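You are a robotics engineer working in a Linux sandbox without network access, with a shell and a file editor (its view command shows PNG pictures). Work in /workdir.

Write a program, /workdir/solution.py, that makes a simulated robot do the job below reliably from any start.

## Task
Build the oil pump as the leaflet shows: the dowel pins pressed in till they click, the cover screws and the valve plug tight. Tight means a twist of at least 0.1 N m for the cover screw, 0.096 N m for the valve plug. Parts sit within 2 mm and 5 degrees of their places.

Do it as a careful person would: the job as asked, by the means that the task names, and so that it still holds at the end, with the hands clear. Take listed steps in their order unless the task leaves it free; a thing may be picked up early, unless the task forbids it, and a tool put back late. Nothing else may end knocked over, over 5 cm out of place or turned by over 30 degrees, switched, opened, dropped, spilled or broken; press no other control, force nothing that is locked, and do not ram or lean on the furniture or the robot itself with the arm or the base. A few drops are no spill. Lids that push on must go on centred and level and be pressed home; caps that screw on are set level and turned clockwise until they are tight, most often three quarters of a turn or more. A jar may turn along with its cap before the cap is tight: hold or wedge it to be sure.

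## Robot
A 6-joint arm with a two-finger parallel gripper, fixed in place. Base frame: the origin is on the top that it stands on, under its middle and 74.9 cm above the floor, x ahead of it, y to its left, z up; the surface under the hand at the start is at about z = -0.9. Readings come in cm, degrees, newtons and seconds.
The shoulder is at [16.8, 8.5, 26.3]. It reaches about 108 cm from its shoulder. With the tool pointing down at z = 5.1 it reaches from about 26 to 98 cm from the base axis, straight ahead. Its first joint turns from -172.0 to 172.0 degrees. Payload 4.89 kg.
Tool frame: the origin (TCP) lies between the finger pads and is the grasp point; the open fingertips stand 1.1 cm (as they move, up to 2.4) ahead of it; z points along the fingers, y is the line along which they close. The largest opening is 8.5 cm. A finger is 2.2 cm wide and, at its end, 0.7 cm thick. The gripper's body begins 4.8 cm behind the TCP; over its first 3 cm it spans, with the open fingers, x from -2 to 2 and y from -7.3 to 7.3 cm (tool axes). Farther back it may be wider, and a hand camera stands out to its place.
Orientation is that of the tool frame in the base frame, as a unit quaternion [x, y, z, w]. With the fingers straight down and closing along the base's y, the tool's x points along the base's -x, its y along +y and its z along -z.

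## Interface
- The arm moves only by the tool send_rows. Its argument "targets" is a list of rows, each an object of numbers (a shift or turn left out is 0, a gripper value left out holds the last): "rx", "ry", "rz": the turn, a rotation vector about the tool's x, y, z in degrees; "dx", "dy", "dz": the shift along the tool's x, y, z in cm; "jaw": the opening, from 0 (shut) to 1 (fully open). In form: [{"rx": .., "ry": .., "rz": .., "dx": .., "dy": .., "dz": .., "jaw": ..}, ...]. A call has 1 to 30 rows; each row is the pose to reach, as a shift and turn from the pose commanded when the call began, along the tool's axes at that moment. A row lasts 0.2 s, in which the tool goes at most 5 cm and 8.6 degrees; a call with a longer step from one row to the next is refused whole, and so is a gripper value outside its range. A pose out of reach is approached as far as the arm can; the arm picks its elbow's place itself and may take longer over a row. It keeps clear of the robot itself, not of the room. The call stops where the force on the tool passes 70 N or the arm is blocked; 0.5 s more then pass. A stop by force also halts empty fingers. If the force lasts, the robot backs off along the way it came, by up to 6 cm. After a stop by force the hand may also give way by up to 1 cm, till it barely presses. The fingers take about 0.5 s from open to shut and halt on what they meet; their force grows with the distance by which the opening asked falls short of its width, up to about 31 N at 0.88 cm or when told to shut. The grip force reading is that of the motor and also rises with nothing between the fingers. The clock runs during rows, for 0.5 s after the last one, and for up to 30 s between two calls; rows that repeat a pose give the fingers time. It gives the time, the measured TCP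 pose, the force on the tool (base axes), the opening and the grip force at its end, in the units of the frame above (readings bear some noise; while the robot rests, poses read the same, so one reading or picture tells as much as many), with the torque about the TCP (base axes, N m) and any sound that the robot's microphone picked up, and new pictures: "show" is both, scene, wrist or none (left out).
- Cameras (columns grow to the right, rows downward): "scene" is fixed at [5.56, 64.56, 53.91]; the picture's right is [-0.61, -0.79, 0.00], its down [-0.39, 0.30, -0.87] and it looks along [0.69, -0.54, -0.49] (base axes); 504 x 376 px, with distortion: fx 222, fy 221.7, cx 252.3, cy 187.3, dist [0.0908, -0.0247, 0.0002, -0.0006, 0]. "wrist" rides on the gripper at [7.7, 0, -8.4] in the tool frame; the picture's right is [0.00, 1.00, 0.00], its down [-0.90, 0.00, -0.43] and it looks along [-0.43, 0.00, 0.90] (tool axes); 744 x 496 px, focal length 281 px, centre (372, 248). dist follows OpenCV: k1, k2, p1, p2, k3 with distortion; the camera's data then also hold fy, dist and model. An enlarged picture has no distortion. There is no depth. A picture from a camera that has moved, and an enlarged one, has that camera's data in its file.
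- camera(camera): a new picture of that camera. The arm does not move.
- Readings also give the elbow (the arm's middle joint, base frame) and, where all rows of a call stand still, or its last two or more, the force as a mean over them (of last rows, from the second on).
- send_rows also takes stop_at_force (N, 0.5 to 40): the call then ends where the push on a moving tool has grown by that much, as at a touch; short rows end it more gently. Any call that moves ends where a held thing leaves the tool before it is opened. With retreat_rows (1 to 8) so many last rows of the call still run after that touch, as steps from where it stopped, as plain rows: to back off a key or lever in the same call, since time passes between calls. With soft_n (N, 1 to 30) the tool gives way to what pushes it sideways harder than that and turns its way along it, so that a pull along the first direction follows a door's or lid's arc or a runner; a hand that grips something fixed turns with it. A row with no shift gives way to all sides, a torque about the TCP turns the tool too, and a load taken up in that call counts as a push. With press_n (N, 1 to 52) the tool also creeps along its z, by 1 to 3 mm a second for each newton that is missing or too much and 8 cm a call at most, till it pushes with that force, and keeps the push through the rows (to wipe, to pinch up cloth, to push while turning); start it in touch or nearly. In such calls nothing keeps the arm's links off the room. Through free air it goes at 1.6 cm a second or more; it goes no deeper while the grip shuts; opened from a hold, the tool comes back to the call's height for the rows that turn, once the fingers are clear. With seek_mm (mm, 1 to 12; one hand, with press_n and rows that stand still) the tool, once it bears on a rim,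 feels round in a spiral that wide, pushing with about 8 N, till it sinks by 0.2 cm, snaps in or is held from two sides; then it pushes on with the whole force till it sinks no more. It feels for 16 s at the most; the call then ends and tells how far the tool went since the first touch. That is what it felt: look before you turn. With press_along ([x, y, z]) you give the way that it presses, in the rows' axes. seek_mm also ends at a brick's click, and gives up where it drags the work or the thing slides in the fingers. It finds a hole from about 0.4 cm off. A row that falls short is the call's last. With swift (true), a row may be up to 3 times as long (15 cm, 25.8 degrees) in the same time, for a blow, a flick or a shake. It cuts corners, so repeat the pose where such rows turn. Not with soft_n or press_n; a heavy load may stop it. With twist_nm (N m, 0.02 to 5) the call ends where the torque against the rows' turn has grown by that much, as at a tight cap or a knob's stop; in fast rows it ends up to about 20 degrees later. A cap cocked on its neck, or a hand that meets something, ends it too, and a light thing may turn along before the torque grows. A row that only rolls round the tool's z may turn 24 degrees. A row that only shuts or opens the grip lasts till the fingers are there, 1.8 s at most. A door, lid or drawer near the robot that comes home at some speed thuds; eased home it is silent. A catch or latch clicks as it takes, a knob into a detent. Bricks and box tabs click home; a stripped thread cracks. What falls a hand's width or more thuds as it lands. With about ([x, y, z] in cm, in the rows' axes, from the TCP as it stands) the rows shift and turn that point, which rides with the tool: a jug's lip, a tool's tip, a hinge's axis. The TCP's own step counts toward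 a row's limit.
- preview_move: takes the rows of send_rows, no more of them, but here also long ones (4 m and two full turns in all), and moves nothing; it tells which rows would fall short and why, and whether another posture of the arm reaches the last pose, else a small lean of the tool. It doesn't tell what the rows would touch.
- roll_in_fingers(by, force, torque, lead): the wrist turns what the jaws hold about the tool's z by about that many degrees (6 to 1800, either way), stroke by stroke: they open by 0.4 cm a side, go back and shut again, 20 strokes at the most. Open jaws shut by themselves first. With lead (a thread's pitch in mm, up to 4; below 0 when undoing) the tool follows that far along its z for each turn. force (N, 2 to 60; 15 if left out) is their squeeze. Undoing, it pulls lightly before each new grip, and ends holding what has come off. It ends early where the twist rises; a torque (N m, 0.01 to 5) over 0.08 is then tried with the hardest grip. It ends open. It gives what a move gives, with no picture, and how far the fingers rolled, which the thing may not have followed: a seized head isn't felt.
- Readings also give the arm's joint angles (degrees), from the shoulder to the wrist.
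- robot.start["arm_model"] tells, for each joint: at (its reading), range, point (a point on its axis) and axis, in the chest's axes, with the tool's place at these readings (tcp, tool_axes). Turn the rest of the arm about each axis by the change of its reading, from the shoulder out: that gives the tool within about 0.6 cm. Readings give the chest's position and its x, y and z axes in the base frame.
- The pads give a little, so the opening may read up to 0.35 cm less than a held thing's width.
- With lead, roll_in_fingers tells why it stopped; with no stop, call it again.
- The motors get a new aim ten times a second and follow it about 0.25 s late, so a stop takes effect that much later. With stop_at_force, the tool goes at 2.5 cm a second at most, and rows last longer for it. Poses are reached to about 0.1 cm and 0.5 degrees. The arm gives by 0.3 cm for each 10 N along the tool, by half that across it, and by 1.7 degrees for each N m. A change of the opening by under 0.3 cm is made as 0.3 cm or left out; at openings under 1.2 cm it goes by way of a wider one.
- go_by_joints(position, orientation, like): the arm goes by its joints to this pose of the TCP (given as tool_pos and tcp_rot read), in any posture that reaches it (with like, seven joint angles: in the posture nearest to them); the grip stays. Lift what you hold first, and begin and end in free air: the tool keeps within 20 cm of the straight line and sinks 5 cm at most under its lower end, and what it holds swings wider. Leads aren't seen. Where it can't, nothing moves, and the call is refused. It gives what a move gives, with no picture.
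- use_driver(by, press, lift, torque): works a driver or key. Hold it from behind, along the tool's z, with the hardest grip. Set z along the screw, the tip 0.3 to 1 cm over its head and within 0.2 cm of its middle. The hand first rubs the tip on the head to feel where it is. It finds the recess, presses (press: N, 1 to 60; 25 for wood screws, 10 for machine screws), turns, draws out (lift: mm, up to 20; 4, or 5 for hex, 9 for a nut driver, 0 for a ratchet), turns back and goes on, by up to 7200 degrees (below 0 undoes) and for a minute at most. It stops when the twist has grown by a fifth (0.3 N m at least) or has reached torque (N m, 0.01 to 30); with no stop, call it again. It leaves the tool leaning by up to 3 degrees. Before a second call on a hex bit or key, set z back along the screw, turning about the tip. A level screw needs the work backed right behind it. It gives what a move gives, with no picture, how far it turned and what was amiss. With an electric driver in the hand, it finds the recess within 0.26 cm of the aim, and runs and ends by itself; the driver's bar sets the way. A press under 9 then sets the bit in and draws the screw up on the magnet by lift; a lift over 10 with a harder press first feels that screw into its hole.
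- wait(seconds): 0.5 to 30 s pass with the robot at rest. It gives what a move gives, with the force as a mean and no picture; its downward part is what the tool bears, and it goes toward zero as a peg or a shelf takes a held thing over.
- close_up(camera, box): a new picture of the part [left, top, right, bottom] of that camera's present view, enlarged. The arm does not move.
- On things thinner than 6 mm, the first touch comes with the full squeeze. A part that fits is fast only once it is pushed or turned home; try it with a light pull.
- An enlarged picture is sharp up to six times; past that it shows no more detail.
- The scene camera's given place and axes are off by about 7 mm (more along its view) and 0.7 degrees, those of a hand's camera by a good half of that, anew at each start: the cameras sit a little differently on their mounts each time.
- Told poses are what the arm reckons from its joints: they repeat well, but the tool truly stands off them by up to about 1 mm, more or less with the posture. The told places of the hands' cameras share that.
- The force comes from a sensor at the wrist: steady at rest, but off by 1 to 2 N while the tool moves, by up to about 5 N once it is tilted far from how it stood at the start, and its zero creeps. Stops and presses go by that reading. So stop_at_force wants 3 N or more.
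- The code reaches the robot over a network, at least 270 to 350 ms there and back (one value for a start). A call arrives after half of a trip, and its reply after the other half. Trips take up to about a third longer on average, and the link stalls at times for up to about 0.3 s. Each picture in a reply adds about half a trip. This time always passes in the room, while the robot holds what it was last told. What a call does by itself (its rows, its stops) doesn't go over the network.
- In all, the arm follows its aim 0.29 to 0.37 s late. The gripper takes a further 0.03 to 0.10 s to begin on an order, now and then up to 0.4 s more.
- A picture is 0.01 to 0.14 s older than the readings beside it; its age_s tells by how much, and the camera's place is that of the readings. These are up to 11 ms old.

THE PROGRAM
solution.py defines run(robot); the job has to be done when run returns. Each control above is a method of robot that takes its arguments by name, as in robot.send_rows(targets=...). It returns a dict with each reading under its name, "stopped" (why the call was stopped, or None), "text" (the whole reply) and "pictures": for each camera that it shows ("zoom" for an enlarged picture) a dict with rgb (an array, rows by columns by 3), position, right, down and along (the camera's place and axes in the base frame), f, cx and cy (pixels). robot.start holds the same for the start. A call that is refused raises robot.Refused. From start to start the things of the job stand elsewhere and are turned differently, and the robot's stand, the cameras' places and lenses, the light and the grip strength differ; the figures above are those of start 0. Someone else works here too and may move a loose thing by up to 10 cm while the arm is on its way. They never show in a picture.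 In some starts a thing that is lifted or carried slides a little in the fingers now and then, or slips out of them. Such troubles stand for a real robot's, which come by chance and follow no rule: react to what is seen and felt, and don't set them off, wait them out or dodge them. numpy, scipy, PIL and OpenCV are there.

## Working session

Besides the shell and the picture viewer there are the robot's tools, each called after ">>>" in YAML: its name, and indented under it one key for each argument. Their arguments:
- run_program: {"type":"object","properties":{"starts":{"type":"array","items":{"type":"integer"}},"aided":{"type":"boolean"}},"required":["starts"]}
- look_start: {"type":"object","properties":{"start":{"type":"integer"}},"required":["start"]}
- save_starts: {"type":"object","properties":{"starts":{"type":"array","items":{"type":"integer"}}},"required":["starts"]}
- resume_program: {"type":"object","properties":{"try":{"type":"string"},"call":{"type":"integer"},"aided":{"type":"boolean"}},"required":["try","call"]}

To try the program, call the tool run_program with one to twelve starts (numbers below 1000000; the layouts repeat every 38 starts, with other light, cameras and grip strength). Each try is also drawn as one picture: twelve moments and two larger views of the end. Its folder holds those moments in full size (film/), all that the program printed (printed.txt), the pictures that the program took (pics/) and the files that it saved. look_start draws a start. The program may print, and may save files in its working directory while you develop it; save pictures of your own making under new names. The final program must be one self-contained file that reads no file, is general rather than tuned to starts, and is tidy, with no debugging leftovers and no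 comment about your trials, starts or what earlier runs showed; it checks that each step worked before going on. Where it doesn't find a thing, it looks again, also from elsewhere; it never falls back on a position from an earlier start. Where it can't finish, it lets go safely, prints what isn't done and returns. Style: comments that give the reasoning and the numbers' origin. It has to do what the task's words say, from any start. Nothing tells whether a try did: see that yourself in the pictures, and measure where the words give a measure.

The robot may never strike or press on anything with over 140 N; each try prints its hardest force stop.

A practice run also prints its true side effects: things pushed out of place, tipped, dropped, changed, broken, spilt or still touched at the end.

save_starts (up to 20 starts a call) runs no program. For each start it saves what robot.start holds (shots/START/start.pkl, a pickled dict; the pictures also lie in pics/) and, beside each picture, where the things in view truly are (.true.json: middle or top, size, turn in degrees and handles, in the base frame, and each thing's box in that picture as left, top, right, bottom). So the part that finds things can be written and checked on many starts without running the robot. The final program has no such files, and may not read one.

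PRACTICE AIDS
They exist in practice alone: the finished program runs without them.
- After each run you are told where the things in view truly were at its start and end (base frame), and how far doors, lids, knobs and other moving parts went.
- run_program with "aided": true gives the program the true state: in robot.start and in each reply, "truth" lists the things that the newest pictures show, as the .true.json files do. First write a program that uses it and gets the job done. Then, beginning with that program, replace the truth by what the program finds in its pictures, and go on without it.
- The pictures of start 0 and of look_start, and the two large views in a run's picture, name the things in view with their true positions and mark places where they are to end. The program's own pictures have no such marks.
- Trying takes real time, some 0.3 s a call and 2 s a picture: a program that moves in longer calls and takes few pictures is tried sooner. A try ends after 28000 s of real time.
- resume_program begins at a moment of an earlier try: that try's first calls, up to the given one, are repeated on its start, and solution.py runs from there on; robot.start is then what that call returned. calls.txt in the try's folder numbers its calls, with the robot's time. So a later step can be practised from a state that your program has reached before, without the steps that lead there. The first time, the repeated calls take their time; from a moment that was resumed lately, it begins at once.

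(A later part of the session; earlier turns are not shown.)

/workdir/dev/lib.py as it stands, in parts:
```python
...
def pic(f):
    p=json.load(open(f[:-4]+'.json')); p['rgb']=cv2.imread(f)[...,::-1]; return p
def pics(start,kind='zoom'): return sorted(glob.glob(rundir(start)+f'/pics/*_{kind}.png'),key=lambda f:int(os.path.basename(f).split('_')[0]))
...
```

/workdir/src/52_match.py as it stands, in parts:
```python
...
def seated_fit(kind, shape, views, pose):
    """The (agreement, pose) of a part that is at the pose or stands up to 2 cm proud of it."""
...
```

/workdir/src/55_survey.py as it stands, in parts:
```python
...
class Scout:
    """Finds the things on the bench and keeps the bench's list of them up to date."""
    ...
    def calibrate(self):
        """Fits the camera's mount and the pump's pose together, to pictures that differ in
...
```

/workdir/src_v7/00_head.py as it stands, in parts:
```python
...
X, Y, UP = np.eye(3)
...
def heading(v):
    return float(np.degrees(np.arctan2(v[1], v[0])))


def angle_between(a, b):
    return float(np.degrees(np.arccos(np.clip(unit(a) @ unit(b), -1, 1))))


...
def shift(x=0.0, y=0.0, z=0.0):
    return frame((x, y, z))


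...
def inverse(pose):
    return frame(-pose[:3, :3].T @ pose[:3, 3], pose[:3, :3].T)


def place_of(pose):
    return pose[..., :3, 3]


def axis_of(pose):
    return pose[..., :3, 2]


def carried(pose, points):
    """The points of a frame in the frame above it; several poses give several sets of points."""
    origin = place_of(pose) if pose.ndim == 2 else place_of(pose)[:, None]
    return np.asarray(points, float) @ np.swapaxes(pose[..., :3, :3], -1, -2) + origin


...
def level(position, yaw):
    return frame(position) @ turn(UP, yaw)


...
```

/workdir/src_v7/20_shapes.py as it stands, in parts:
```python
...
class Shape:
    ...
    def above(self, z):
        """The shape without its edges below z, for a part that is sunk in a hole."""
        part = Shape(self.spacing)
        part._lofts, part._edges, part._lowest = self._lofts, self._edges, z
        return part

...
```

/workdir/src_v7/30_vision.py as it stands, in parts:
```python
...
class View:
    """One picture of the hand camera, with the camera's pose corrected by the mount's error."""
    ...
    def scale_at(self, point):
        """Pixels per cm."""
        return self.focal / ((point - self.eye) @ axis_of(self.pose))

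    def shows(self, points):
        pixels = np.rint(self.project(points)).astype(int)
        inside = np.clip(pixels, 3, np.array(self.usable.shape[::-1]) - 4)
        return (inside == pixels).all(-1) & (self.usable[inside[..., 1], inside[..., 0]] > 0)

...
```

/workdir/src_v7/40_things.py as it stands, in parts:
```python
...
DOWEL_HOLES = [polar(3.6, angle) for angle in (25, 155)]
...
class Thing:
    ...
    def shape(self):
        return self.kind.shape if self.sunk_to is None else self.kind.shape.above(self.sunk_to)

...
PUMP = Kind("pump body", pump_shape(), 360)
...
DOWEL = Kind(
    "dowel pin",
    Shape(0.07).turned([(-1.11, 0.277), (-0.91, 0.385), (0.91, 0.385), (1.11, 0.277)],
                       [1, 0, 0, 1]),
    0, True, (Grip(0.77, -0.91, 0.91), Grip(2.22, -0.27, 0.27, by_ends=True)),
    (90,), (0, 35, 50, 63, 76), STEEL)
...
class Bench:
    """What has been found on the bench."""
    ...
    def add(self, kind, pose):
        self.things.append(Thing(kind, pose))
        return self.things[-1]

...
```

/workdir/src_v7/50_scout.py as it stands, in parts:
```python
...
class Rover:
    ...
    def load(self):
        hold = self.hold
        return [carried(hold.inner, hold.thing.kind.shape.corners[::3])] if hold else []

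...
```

View /workdir/pics/m.png

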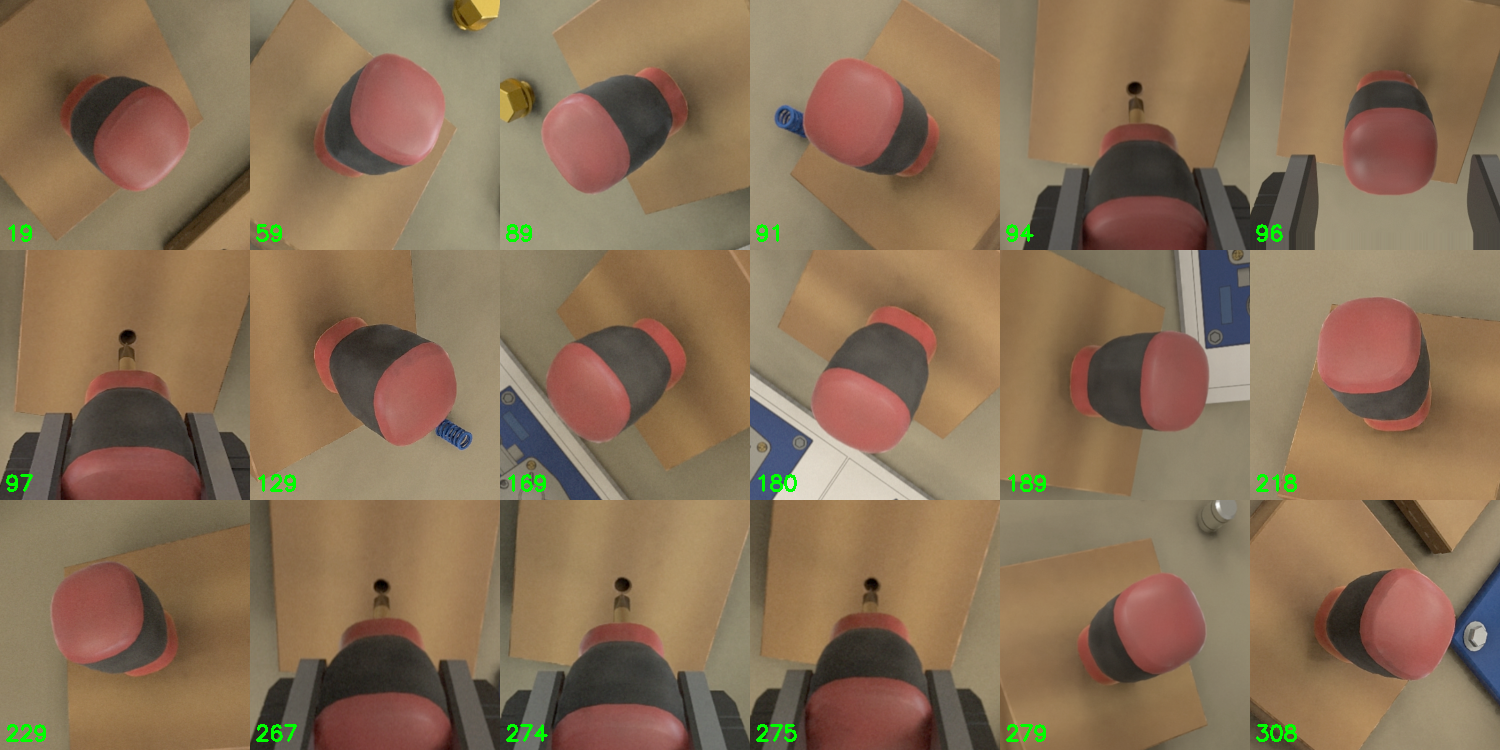

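View /workdir/pics/m2.png

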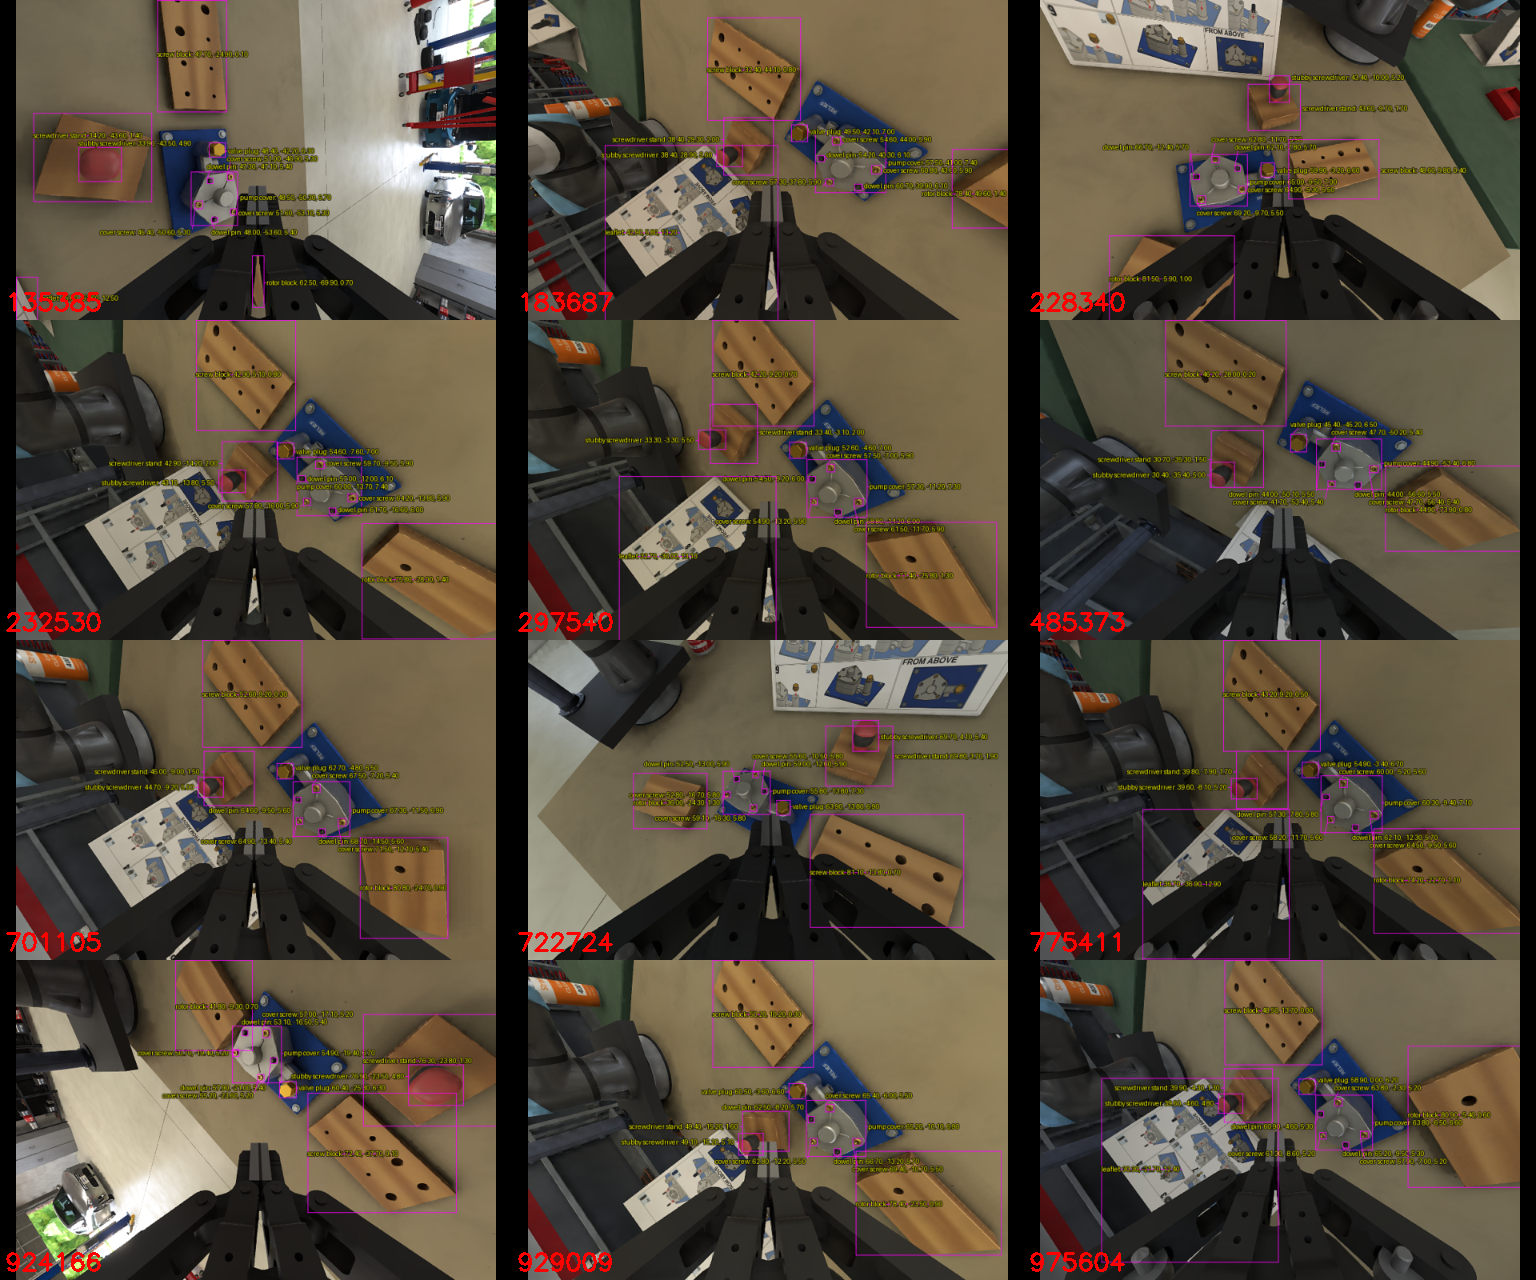

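>>> run_program:
  starts: [718546,553502,631351,830697,114908,191462,713457,296359,147265,986872,124204,412734]

```text
start 718546: the program ran to its end; ended at 2172 s after 1017 calls; force stops 0; side effects: none; picture: runs/062_start718546/film.png
truly, at the start (base frame, cm): outer rotor middle [75.2, -23.2, 3.5], turned 165.0 degrees; inner rotor middle [74.7, -6.4, 2.3], turned -28.0 degrees; pump cover middle [65.6, -41.8, 0.9], turned 166.0 degrees; relief plunger middle [58.0, 0.5, 1.3], turned 114.0 degrees; relief spring middle [35.1, 6.3, 0.5], turned 114.0 degrees; cover screw middle [51.6, -13.9, -0.1], turned 175.0 degrees; cover screw middle [62.3, 2.5, 0.3], turned -62.0 degrees; valve plug middle [27.1, 24.1, 0.5], turned -30.0 degrees; screw block middle [45.5, 13.0, 0.3], turned 131.0 degrees
truly, at the end (base frame, cm): pump cover middle [61.0, -7.1, 6.9], turned 131.0 degrees; dowel pin middle [58.1, -5.3, 5.6], turned 131.0 degrees; dowel pin middle [62.4, -10.2, 5.6], turned -92.0 degrees; cover screw middle [61.0, -2.9, 5.4], turned -2.0 degrees; cover screw middle [65.0, -7.6, 5.4], turned 7.0 degrees; cover screw middle [58.5, -9.2, 5.4], turned -26.0 degrees; valve plug middle [56.0, -0.6, 6.5], turned -49.0 degrees; stubby screwdriver middle [42.2, -8.1, 5.1], turned -153.0 degrees; screwdriver stand middle [42.4, -7.9, 1.6], turned 114.0 degrees; rotor block middle [72.1, -21.0, 0.9], turned 145.0 degrees; screw block middle [45.5, 13.0, 0.3], turned 131.0 degrees; leaflet middle [33.7, -28.7, 12.7], turned 134.0 degrees
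dowel pin 2: the dowel pin is no longer seen in its place
setting cover screw 1: the jaws did not close on the cover screw
The pump is built.

start 553502: the program ran to its end; ended at 2193 s after 1029 calls; force stops 0; side effects: none; picture: runs/062_start553502/film.png
truly, at the start (base frame, cm): outer rotor middle [73.4, -22.7, 3.9], turned -178.0 degrees; inner rotor middle [59.3, -49.0, 2.7], turned -46.0 degrees; pump cover middle [51.4, -38.1, 1.3], turned 101.0 degrees; relief plunger middle [42.5, -46.3, 0.8], turned -163.0 degrees; relief spring middle [14.1, -30.3, 0.9], turned 27.0 degrees; dowel pin middle [40.5, -41.8, 0.2], turned -43.0 degrees; dowel pin middle [46.4, -19.1, 0.2], turned 72.0 degrees; cover screw middle [40.0, -18.2, 0.2], turned 67.0 degrees; cover screw middle [47.5, -12.7, 0.2], turned 105.0 degrees; cover screw middle [9.4, -25.4, 0.2], turned 157.0 degrees; valve plug middle [40.5, -37.1, 0.9], turned 77.0 degrees; stubby screwdriver middle [27.7, -39.4, 5.4], turned -115.0 degrees; screwdriver stand middle [27.8, -39.1, 1.9], turned 150.0 degrees; leaflet middle [48.7, -65.6, 13.1], turned 165.0 degrees; screw block middle [24.0, -22.7, 0.7], turned 174.0 degrees
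truly, at the end (base frame, cm): pump cover middle [48.9, -26.7, 7.3], turned 174.0 degrees; dowel pin middle [52.1, -28.0, 5.9], turned 19.0 degrees; dowel pin middle [45.6, -27.4, 5.9], turned 134.0 degrees; cover screw middle [46.1, -23.7, 5.8], turned -82.0 degrees; cover screw middle [52.3, -24.3, 5.8], turned -27.0 degrees; cover screw middle [48.6, -29.9, 5.8], turned -83.0 degrees; valve plug middle [41.0, -25.4, 6.9], turned -126.0 degrees; stubby screwdriver middle [27.7, -39.3, 5.4], turned -114.0 degrees; screwdriver stand middle [27.8, -39.0, 1.9], turned 150.0 degrees; screw block middle [24.0, -22.7, 0.7], turned 174.0 degrees; rotor block middle [69.8, -21.5, 1.3], turned 162.0 degrees; leaflet middle [48.7, -65.6, 13.1], turned 165.0 degrees
dowel pin 1: a move ended early: stopped in row 16: the held thing left the tool; the commanded pose is now the measured one
dowel pin 1: the dowel pin is no longer seen in its place
dowel pin 2: the dowel pin cannot be seated as it is held
setting cover screw 3: the jaws did not close on the cover screw
The pump is built.

start 631351: the program ran to its end; ended at 1934 s after 910 calls; force stops 0; side effects: none; picture: runs/062_start631351/film.png
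truly, at the start (base frame, cm): outer rotor middle [43.3, -6.2, 3.6], turned -58.0 degrees; inner rotor middle [41.9, -45.6, 2.4], turned -69.0 degrees; pump cover middle [57.0, -23.1, 0.9], turned -177.0 degrees; relief plunger middle [77.5, -54.6, 0.5], turned 135.0 degrees; relief spring middle [71.9, -49.2, 0.5], turned 32.0 degrees; dowel pin middle [45.6, -41.3, -0.1], turned 34.0 degrees; dowel pin middle [52.6, -41.3, 0.7], turned 105.0 degrees; cover screw middle [46.3, -49.3, -0.1], turned -21.0 degrees; cover screw middle [63.4, -33.1, -0.1], turned 53.0 degrees; cover screw middle [34.1, -50.0, -0.1], turned -100.0 degrees; valve plug middle [39.8, -54.3, 0.5], turned -19.0 degrees; screw block middle [62.2, -51.0, 0.3], turned -50.0 degrees; stubby screwdriver middle [71.5, -37.3, 5.1], turned 59.0 degrees
truly, at the end (base frame, cm): pump cover middle [47.3, -30.6, 6.9], turned -50.0 degrees; dowel pin middle [50.0, -32.5, 5.6], turned -156.0 degrees; dowel pin middle [45.9, -27.5, 5.7], turned 95.0 degrees; cover screw middle [43.1, -30.0, 5.5], turned -164.0 degrees; cover screw middle [49.7, -28.5, 5.5], turned -25.0 degrees; cover screw middle [47.1, -34.7, 5.5], turned -111.0 degrees; valve plug middle [52.0, -37.2, 6.6], turned -110.0 degrees; screw block middle [62.2, -51.0, 0.3], turned -50.0 degrees; stubby screwdriver middle [71.4, -37.3, 5.1], turned 59.0 degrees; screwdriver stand middle [71.3, -37.6, 1.6], turned -35.0 degrees; rotor block middle [44.1, -9.9, 0.9], turned -78.0 degrees; leaflet middle [79.9, -19.0, 12.8], turned -45.0 degrees
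the outer rotor: a move ended early: stopped in row 3: the held thing left the tool; the commanded pose is now the measured one
the inner rotor: a move ended early: stopped in row 1: the held thing left the tool; the commanded pose is now the measured one
the inner rotor: a move ended early: stopped in row 3: the held thing left the tool; the commanded pose is now the measured one
The pump is built.

start 830697: the simulator could not run this start; take another

start 114908: the program ran to its end; ended at 1927 s after 918 calls; force stops 1, the hardest at 70 N; side effects: none; picture: runs/062_start114908/film.png
truly, at the start (base frame, cm): outer rotor middle [66.2, 57.3, 3.2], turned 171.0 degrees; inner rotor middle [50.3, 69.9, 0.3], turned 68.0 degrees; pump cover middle [50.4, 25.3, 0.6], turned -99.0 degrees; relief plunger middle [19.1, 53.0, 0.1], turned 15.0 degrees; relief spring middle [10.4, 54.3, 0.2], turned -129.0 degrees; dowel pin middle [46.8, 34.4, -0.5], turned -122.0 degrees; dowel pin middle [35.4, 38.8, 0.3], turned -20.0 degrees; cover screw middle [5.9, 34.3, -0.5], turned 122.0 degrees; cover screw middle [4.5, 54.9, -0.5], turned -179.0 degrees; cover screw middle [14.7, 56.4, -0.5], turned -176.0 degrees; valve plug middle [23.1, 51.1, 0.2], turned -16.0 degrees; screw block middle [21.1, 41.8, 0.0], turned -174.0 degrees
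truly, at the end (base frame, cm): pump cover middle [46.4, 42.7, 6.6], turned -175.0 degrees; dowel pin middle [43.2, 41.5, 5.5], turned -169.0 degrees; dowel pin middle [49.7, 42.1, 5.4], turned -24.0 degrees; cover screw middle [46.7, 39.5, 5.1], turned -131.0 degrees; cover screw middle [49.2, 45.7, 5.1], turned 28.0 degrees; cover screw middle [43.0, 45.1, 5.1], turned 144.0 degrees; valve plug middle [38.3, 42.5, 6.2], turned 126.0 degrees; stubby screwdriver middle [36.0, 23.6, 4.8], turned -81.0 degrees; screw block middle [21.1, 41.8, 0.0], turned -174.0 degrees; rotor block middle [62.8, 59.2, 0.6], turned 151.0 degrees; screwdriver stand middle [35.9, 24.0, 1.2], turned -175.0 degrees
setting cover screw 1: the cover screw is not seen in its place
The pump is built.

start 191462: the program ran to its end; ended at 1767 s after 847 calls; force stops 0; side effects: none; picture: runs/062_start191462/film.png
truly, at the start (base frame, cm): outer rotor middle [79.9, -11.2, 3.6], turned 164.0 degrees; inner rotor middle [46.9, -8.0, 2.4], turned -142.0 degrees; pump cover middle [75.9, -24.9, 1.0], turned 50.0 degrees; relief plunger middle [50.3, -4.1, 0.5], turned -78.0 degrees; relief spring middle [65.5, 12.4, 0.6], turned 171.0 degrees; dowel pin middle [35.6, 9.0, -0.1], turned -164.0 degrees; dowel pin middle [46.8, 8.3, -0.1], turned 107.0 degrees; cover screw middle [51.8, 30.1, -0.1], turned -21.0 degrees; cover screw middle [58.2, 19.8, -0.1], turned 134.0 degrees; cover screw middle [32.1, 18.8, -0.1], turned -155.0 degrees; valve plug middle [28.1, 21.4, 0.6], turned -91.0 degrees; screw block middle [45.6, 18.0, 0.4], turned 139.0 degrees; stubby screwdriver middle [43.1, 1.0, 5.1], turned -135.0 degrees
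truly, at the end (base frame, cm): pump cover middle [63.7, 0.3, 7.0], turned 139.0 degrees; dowel pin middle [65.6, -2.5, 5.7], turned -77.0 degrees; dowel pin middle [60.6, 1.7, 5.6], turned 99.0 degrees; cover screw middle [63.2, 4.4, 5.5], turned 60.0 degrees; cover screw middle [61.6, -2.1, 5.5], turned -78.0 degrees; cover screw middle [67.9, 0.4, 5.5], turned 20.0 degrees; valve plug middle [58.0, 6.0, 6.6], turned -101.0 degrees; stubby screwdriver middle [43.1, 1.0, 5.1], turned -135.0 degrees; rotor block middle [76.8, -9.0, 1.0], turned 144.0 degrees; screwdriver stand middle [43.3, 1.3, 1.6], turned 130.0 degrees; screw block middle [45.6, 18.0, 0.4], turned 139.0 degrees
The pump is built.

start 713457: the program ran to its end; ended at 1909 s after 862 calls; force stops 0; side effects: none; picture: runs/062_start713457/film.png
truly, at the start (base frame, cm): outer rotor middle [86.0, -22.9, 3.9], turned 174.0 degrees; inner rotor middle [81.3, -36.5, 2.7], turned 12.0 degrees; pump cover middle [63.0, -35.0, 1.3], turned -59.0 degrees; relief plunger middle [57.2, -8.8, 1.7], turned -53.0 degrees; relief spring middle [56.9, -25.4, 0.9], turned -8.0 degrees; dowel pin middle [72.6, 17.0, 0.3], turned -69.0 degrees; dowel pin middle [58.4, -20.6, 0.3], turned 102.0 degrees; cover screw middle [70.7, -3.3, 0.3], turned 68.0 degrees; cover screw middle [35.0, 21.8, 0.3], turned 93.0 degrees; cover screw middle [67.6, -0.3, 0.3], turned 158.0 degrees; valve plug middle [54.1, -12.8, 0.9], turned 18.0 degrees; stubby screwdriver middle [43.7, -9.1, 5.5], turned -123.0 degrees; screwdriver stand middle [43.9, -8.8, 2.0], turned 142.0 degrees; leaflet middle [35.0, -34.0, 13.1], turned 131.0 degrees; screw block middle [49.8, 8.5, 0.7], turned 132.0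 degrees
truly, at the end (base frame, cm): pump cover middle [65.6, -11.3, 7.3], turned 132.0 degrees; dowel pin middle [62.7, -9.5, 6.0], turned 133.0 degrees; dowel pin middle [67.1, -14.3, 6.0], turned -165.0 degrees; cover screw middle [63.2, -13.5, 5.9], turned -127.0 degrees; cover screw middle [69.7, -11.7, 5.9], turned -22.0 degrees; cover screw middle [65.6, -7.1, 5.9], turned 45.0 degrees; valve plug middle [60.6, -4.9, 6.9], turned 12.0 degrees; stubby screwdriver middle [43.7, -8.9, 5.5], turned -117.0 degrees; rotor block middle [82.5, -21.3, 1.3], turned 154.0 degrees; screw block middle [49.8, 8.5, 0.7], turned 132.0 degrees; screwdriver stand middle [43.9, -8.7, 2.0], turned 142.0 degrees
The pump is built.

start 296359: the program ran to its end; ended at 2213 s after 1187 calls; force stops 0; side effects: none; picture: runs/062_start296359/film.png
truly, at the start (base frame, cm): outer rotor middle [85.6, -3.4, 3.5], turned 165.0 degrees; inner rotor middle [52.3, 2.5, 3.1], turned -95.0 degrees; pump cover middle [71.3, -16.4, 0.9], turned -79.0 degrees; relief plunger middle [42.9, 34.2, 0.5], turned -105.0 degrees; dowel pin middle [68.7, 0.0, 0.7], turned 148.0 degrees; dowel pin middle [57.8, -17.2, -0.1], turned 62.0 degrees; cover screw middle [50.6, -11.9, -0.1], turned 64.0 degrees; cover screw middle [69.4, 8.7, -0.1], turned 83.0 degrees; valve plug middle [42.2, 41.6, 0.5], turned 158.0 degrees; screw block middle [42.8, 18.7, 0.3], turned 140.0 degrees; stubby screwdriver middle [39.8, -2.9, 5.1], turned -121.0 degrees; screwdriver stand middle [40.0, -2.6, 1.6], turned 144.0 degrees
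truly, at the end (base frame, cm): pump cover middle [61.0, 1.0, 6.9], turned 140.0 degrees; dowel pin middle [62.9, -1.8, 5.6], turned 23.0 degrees; dowel pin middle [57.9, 2.5, 5.6], turned 151.0 degrees; cover screw middle [58.9, -1.4, 5.5], turned -161.0 degrees; cover screw middle [65.2, 1.2, 5.5], turned -14.0 degrees; cover screw middle [60.4, 5.2, 5.5], turned -3.0 degrees; valve plug middle [55.2, 6.8, 6.5], turned 139.0 degrees; stubby screwdriver middle [39.6, -2.7, 5.1], turned -125.0 degrees; rotor block middle [82.4, -1.3, 0.9], turned 145.0 degrees; screw block middle [42.8, 18.7, 0.3], turned 140.0 degrees; screwdriver stand middle [39.7, -2.5, 1.6], turned 144.0 degrees; leaflet middle [49.4, -33.2, 12.7], turned 137.0 degrees
setting cover screw 1: a move ended early: stopped in row 4: the held thing left the tool; the commanded pose is now the measured one
setting cover screw 3: a move ended early: stopped in row 7: the held thing left the tool; the commanded pose is now the measured one
The pump is built.

start 147265: the program ran to its end; ended at 1984 s after 930 calls; force stops 0; side effects: none; picture: runs/062_start147265/film.png
truly, at the start (base frame, cm): outer rotor middle [87.2, -24.5, 3.4], turned 147.0 degrees; inner rotor middle [80.2, -36.6, 2.2], turned -44.0 degrees; pump cover middle [67.9, 5.0, 0.8], turned 123.0 degrees; relief plunger middle [46.5, -2.5, 0.3], turned -57.0 degrees; relief spring middle [62.8, -3.8, 1.2], turned 43.0 degrees; cover screw middle [53.8, -21.7, -0.3], turned -101.0 degrees; cover screw middle [46.7, 26.1, -0.3], turned 126.0 degrees; cover screw middle [62.0, -23.2, -0.3], turned -66.0 degrees; valve plug middle [48.2, -15.5, 0.4], turned -154.0 degrees; stubby screwdriver middle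 [39.8, -11.3, 4.9], turned -145.0 degrees; screw block middle [48.3, 9.4, 0.2], turned 132.0 degrees; screwdriver stand middle [40.1, -11.1, 1.4], turned 120.0 degrees
truly, at the end (base frame, cm): pump cover middle [64.0, -10.5, 6.8], turned 132.0 degrees; dowel pin middle [61.1, -8.6, 5.5], turned 131.0 degrees; dowel pin middle [65.5, -13.5, 5.4], turned 87.0 degrees; cover screw middle [61.6, -12.5, 5.3], turned -72.0 degrees; cover screw middle [64.0, -6.2, 5.3], turned 51.0 degrees; cover screw middle [68.2, -10.9, 5.3], turned -119.0 degrees; valve plug middle [59.0, -4.0, 6.4], turned -168.0 degrees; stubby screwdriver middle [39.8, -11.3, 4.9], turned -145.0 degrees; screw block middle [48.3, 9.4, 0.2], turned 132.0 degrees; rotor block middle [84.9, -21.5, 0.8], turned 127.0 degrees; screwdriver stand middle [40.1, -11.1, 1.4], turned 120.0 degrees
dowel pin 2: a move ended early: stopped in row 23: the held thing left the tool; the commanded pose is now the measured one
The pump is built.

start 986872: the program ran to its end; ended at 1879 s after 938 calls; force stops 0; side effects: none; picture: runs/062_start986872/film.png
truly, at the start (base frame, cm): outer rotor middle [42.2, -77.9, 3.5], turned 76.0 degrees; inner rotor middle [49.8, -56.7, 2.3], turned -33.0 degrees; pump cover middle [17.4, -64.6, 0.9], turned 150.0 degrees; relief plunger middle [52.3, -46.3, 0.5], turned -24.0 degrees; dowel pin middle [23.4, -52.2, -0.1], turned 101.0 degrees; dowel pin middle [27.2, -56.0, -0.1], turned -9.0 degrees; cover screw middle [51.6, -32.9, -0.1], turned 31.0 degrees; cover screw middle [57.7, -54.6, -0.1], turned 95.0 degrees; cover screw middle [23.5, -29.1, -0.1], turned 54.0 degrees; valve plug middle [44.0, -53.6, 1.3], turned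 29.0 degrees; leaflet middle [-1.5, -51.2, 12.7], turned 86.0 degrees; stubby screwdriver middle [30.0, -34.2, 5.1], turned 179.0 degrees; screwdriver stand middle [30.3, -34.2, 1.6], turned 84.0 degrees
truly, at the end (base frame, cm): pump cover middle [37.8, -57.0, 6.9], turned 85.0 degrees; dowel pin middle [36.6, -60.1, 5.7], turned -155.0 degrees; dowel pin middle [37.2, -53.6, 5.7], turned 85.0 degrees; cover screw middle [34.7, -56.6, 5.5], turned -134.0 degrees; cover screw middle [40.3, -60.3, 5.5], turned -179.0 degrees; cover screw middle [40.9, -54.1, 5.5], turned -3.0 degrees; valve plug middle [39.2, -48.9, 6.5], turned 24.0 degrees; stubby screwdriver middle [29.9, -34.1, 5.1], turned 179.0 degrees; rotor block middle [44.3, -74.7, 0.9], turned 56.0 degrees; screwdriver stand middle [30.3, -34.2, 1.6], turned 84.0 degrees; screw block middle [41.9, -31.9, 0.3], turned 84.0 degrees
dowel pin 2: a move ended early: stopped in row 5: the held thing left the tool; the commanded pose is now the measured one
dowel pin 2: a move ended early: stopped in row 4: the held thing left the tool; the commanded pose is now the measured one
the cover: a move ended early: stopped in row 4: the held thing left the tool; the commanded pose is now the measured one
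The pump is built.

start 124204: the program ran to its end; ended at 2024 s after 923 calls; force stops 0; side effects: none; picture: runs/062_start124204/film.png
truly, at the start (base frame, cm): outer rotor middle [83.9, -23.8, 3.7], turned 148.0 degrees; inner rotor middle [67.3, -37.8, 2.5], turned 104.0 degrees; pump cover middle [63.5, -26.0, 1.0], turned -127.0 degrees; relief spring middle [59.5, 5.8, 0.6], turned 10.0 degrees; dowel pin middle [74.2, -9.3, 0.0], turned -105.0 degrees; dowel pin middle [57.7, 13.1, 0.0], turned 151.0 degrees; cover screw middle [62.7, 16.4, 0.0], turned 105.0 degrees; cover screw middle [33.8, 17.3, 0.0], turned -27.0 degrees; cover screw middle [51.5, -30.6, 0.0], turned 152.0 degrees; stubby screwdriver middle [42.2, -14.6, 5.2], turned -122.0 degrees; screwdriver stand middle [42.4, -14.2, 1.7], turned 143.0 degrees; leaflet middle [43.9, -45.6, 12.8], turned 132.0 degrees; screw block middle [43.0, 5.7, 0.4], turned 138.0 degrees
truly, at the end (base frame, cm): pump cover middle [60.8, -12.4, 7.0], turned 138.0 degrees; dowel pin middle [57.8, -10.9, 5.7], turned 139.0 degrees; dowel pin middle [62.7, -15.2, 5.7], turned -77.0 degrees; cover screw middle [60.4, -8.2, 5.6], turned 91.0 degrees; cover screw middle [58.7, -14.7, 5.6], turned -163.0 degrees; cover screw middle [65.0, -12.3, 5.6], turned -15.0 degrees; valve plug middle [55.2, -6.5, 6.7], turned -101.0 degrees; stubby screwdriver middle [42.1, -14.5, 5.2], turned -123.0 degrees; screwdriver stand middle [42.3, -14.2, 1.7], turned 143.0 degrees; screw block middle [43.0, 5.7, 0.4], turned 138.0 degrees; rotor block middle [81.6, -20.8, 1.0], turned 128.0 degrees
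The pump is built.

start 412734: the program ran to its end; ended at 2117 s after 1010 calls; force stops 0; side effects: none; picture: runs/062_start412734/film.png
truly, at the start (base frame, cm): outer rotor middle [37.8, -9.6, 3.3], turned -21.0 degrees; inner rotor middle [54.5, -18.3, 2.9], turned -91.0 degrees; pump cover middle [42.3, 2.6, 0.7], turned -121.0 degrees; relief plunger middle [78.7, -27.1, 0.2], turned -121.0 degrees; relief spring middle [61.3, -14.7, 0.3], turned -15.0 degrees; dowel pin middle [36.9, -24.3, -0.4], turned 12.0 degrees; dowel pin middle [55.6, -12.2, -0.4], turned -164.0 degrees; cover screw middle [58.4, -44.1, -0.4], turned -55.0 degrees; cover screw middle [80.1, -36.5, -0.4], turned -95.0 degrees; cover screw middle [84.2, -47.5, -0.4], turned -83.0 degrees; valve plug middle [84.9, -27.4, 0.3], turned 28.0 degrees; screw block middle [70.3, -40.5, 0.1], turned -40.0 degrees; rotor block middle [40.7, -12.1, 0.7], turned -41.0 degrees
truly, at the end (base frame, cm): pump cover middle [52.0, -22.9, 6.7], turned -40.0 degrees; dowel pin middle [55.1, -24.4, 5.4], turned 20.0 degrees; dowel pin middle [50.1, -20.1, 5.3], turned 92.0 degrees; cover screw middle [52.6, -27.1, 5.2], turned -151.0 degrees; cover screw middle [47.8, -23.1, 5.2], turned -150.0 degrees; cover screw middle [54.1, -20.5, 5.2], turned -13.0 degrees; valve plug middle [57.8, -28.6, 6.3], turned 20.0 degrees; stubby screwdriver middle [72.0, -17.8, 4.9], turned 67.0 degrees; rotor block middle [40.7, -12.1, 0.7], turned -41.0 degrees; screwdriver stand middle [71.9, -18.1, 1.3], turned -26.0 degrees; screw block middle [70.3, -40.5, 0.1], turned -40.0 degrees
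the cover: a move ended early: stopped in row 4: the held thing left the tool; the commanded pose is now the measured one
the relief spring: a move ended early: stopped in row 8: the held thing left the tool; the commanded pose is now the measured one
The pump is built.
```

```bash
cd /workdir && r=runs/062_start114908; cat $r/printed.txt; awk 'NF>4' $r/calls.txt | head; python3 - <<'E'
import cv2,glob,numpy as np,os,json
out=[]
s='114908'; c=(43.2,41.5,6.3)
fs=sorted(glob.glob(f'runs/062_start{s}/pics/*_zoom.png'),key=lambda f:int(os.path.basename(f).split('_')[0]))
for f in fs:
    p=json.load(open(f[:-4]+'.json')); e=np.array(p['position']); R=np.array([p['right'],p['down'],p['along']])
    q=R@(np.array(c)-e)
    if q[2]<5: continue
    u,v=p['cx']+p['f']*q[0]/q[2],p['cy']+p['f']*q[1]/q[2]; sc=p['f']/q[2]
    if 30<u<714 and 30<v<466 and sc>35:
        im=cv2.imread(f); k=int(1.8*sc); o=cv2.resize(cv2.getRectSubPix(im,(2*k,2*k),(u,v)),(190,190)); o=(255*(o/255.)**.7).astype(np.uint8)
        cv2.putText(o,os.path.basename(f)[:-9],(5,180),0,.6,(0,255,0),2); out.append(o)
print(len(out))
while len(out)%8: out.append(0*out[0])
cv2.imwrite('pics/m.png',np.vstack([np.hstack(out[i:i+8]) for i in range(0,len(out),8)]))
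E
```

```text
setting cover screw 1: the cover screw is not seen in its place
The pump is built.
45
```

View /workdir/pics/m.png

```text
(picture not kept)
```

```bash
cd /workdir && grep -h -A1 'snap' runs/*/log.txt | grep 'seated dowel' | sed 's/.*seated dowel pin [0-9.]* \[\(.*\)\] t\([0-9.]*\).*/\1 \2/' | awk '{print $3,$4}' > /tmp/dz.txt; python3 - <<'E'
import numpy as np
d=np.loadtxt('/tmp/dz.txt'); print(len(d)); print(np.histogram(d[:,0],np.arange(0,0.42,0.02))); print(np.percentile(d[:,1],[50,90,99,100]))
E
```

```text
164
(array([ 1,  5, 12, 21, 21, 16, 25, 18, 21, 11,  7,  5,  1,  0,  0,  0,  0,
        0,  0,  0]), array([0.  , 0.02, 0.04, 0.06, 0.08, 0.1 , 0.12, 0.14, 0.16, 0.18, 0.2 ,
       0.22, 0.24, 0.26, 0.28, 0.3 , 0.32, 0.34, 0.36, 0.38, 0.4 ]))
[1.7   3.47  5.048 5.5  ]
```

```bash
cd /workdir && cat > dev/z5.py <<'E'
exec(open('/workdir/dev/lib.py').read())
run=sys.argv[1]; cx,cy,cz,yaw=map(float,sys.argv[2:6])
fs=pics(run)
def V(f,m=np.eye(4)): return View(pic(f),m)
class R: pass
r=R(); r.bench=Bench(); r.mount=np.eye(4); s=Scout(r)
r.bench.add(PUMP,level((cx,cy,cz-1.425),yaw)@shift(0,-0.62))
cal=iter(fs[2:9])
r.views_of=lambda t,sz,c,d,views,aside: list(views)+[V(next(cal))]
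s.calibrate(); P=r.bench.pump; print('pump',place_of(P),heading(P[:3,0]))
for h in DOWEL_HOLES:
    home=P@shift(h[0],h[1],0.15); top=carried(home,(0,0,1.11)); good=[]
    for f in fs[45:]:
        v=V(f,r.mount)
        if v.shows(top[None])[0] and v.scale_at(top)>35:
            good.append((int(os.path.basename(f).split('_')[0]),v))
    sh=DOWEL.shape.above(0.55)
    for i in range(len(good)-2):
        if good[i+2][0]-good[i][0]<9:
            m,p=seated_fit(DOWEL,sh,[g[1] for g in good[i:i+3]],home); q=inverse(P)@p
            if m>.5: print(good[i][0],round(m,2),place_of(q)-h,round(angle_between(axis_of(q),UP),1))
    print()
E
python3 dev/z5.py 062_start114908 46.4 42.7 6.6 -175; sed -n '300,345p;445,475p' runs/062_start114908/calls.txt | tr '\n' ';'
```

```text
pump [46.23 43.3   5.09] -174.20452383322362
339 0.66 [0.05 0.01 0.76] 2.8
343 0.72 [0.03 0.03 0.74] 4.2
365 0.86 [ 0.02 -0.02  0.15] 1.2
464 0.58 [-0.05 -0.05  0.12] 4.4
621 0.75 [-0.01  0.02  0.34] 1.8
785 0.72 [0.02 0.05 0.36] 3.7
803 0.78 [-0.03  0.06  0.34] 3.9

403 0.84 [ 0.01 -0.05  0.64] 4.5
406 0.73 [-0.02 -0.04  0.61] 3.9
428 0.75 [-0.05 -0.01  0.04] 1.8
464 0.58 [-0.03 -0.19  0.08] 8.5
501 0.8 [ 0.   -0.    0.24] 3.2
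504 0.78 [0.01 0.02 0.25] 1.9
507 0.75 [-0.04  0.05  0.31] 2.9
511 0.67 [0.09 0.03 0.21] 5.4
514 0.75 [ 0.05 -0.06  0.22] 1.6
517 0.73 [ 0.01 -0.    0.24] 1.6
520 0.85 [-0.    0.02  0.23] 3.0
585 0.66 [-0.05  0.01  0.26] 4.9
785 0.71 [ 0.04 -0.    0.22] 1.5

300 464.7 s preview_move;301 467.2 s send_rows;302 467.6 s close_up;303 468.2 s preview_move;304 470.8 s send_rows;305 471.2 s close_up;306 471.9 s preview_move;307 474.5 s send_rows;308 474.8 s close_up;309 475.6 s preview_move;310 478.2 s send_rows;311 479.7 s send_rows;312 480.0 s close_up;313 482.6 s send_rows;314 483.9 s send_rows;315 485.3 s send_rows;316 486.8 s send_rows;317 488.2 s send_rows;318 489.5 s send_rows;319 490.9 s send_rows;320 492.3 s send_rows;321 493.6 s send_rows;322 495.0 s send_rows;323 496.9 s send_rows;324 497.4 s preview_move;325 499.2 s send_rows;326 499.6 s close_up;327 500.2 s preview_move;328 502.7 s send_rows;329 503.1 s close_up;330 503.7 s preview_move;331 508.2 s send_rows;332 508.6 s close_up;333 509.3 s preview_move;334 511.5 s send_rows;335 511.9 s close_up;336 512.5 s preview_move;337 515.0 s send_rows;338 515.4 s close_up;339 516.1 s preview_move;340 518.3 s send_rows;341 518.7 s close_up;342 520.0 s preview_move;343 520.4 s preview_move;344 520.8 s preview_move;345 527.8 s send_rows;445 685.1 s send_rows;446 685.6 s preview_move;447 690.8 s send_rows;448 692.8 s send_rows;449 693.1 s close_up;450 695.3 s send_rows;451 698.0 s send_rows;452 699.4 s send_rows;453 701.1 s send_rows;454 701.6 s preview_move;455 703.6 s send_rows;456 704.0 s close_up;457 704.7 s preview_move;458 708.0 s send_rows;459 708.5 s close_up;460 709.1 s preview_move;461 711.6 s send_rows;462 712.0 s close_up;463 714.1 s send_rows;464 714.6 s preview_move;465 715.9 s send_rows;466 716.3 s close_up;467 716.9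 s preview_move;468 719.3 s send_rows;469 719.7 s close_up;470 720.2 s preview_move;471 722.8 s send_rows;472 723.2 s close_up;473 724.0 s preview_move;474 725.3 s send_rows;475 725.7 s close_up;
```

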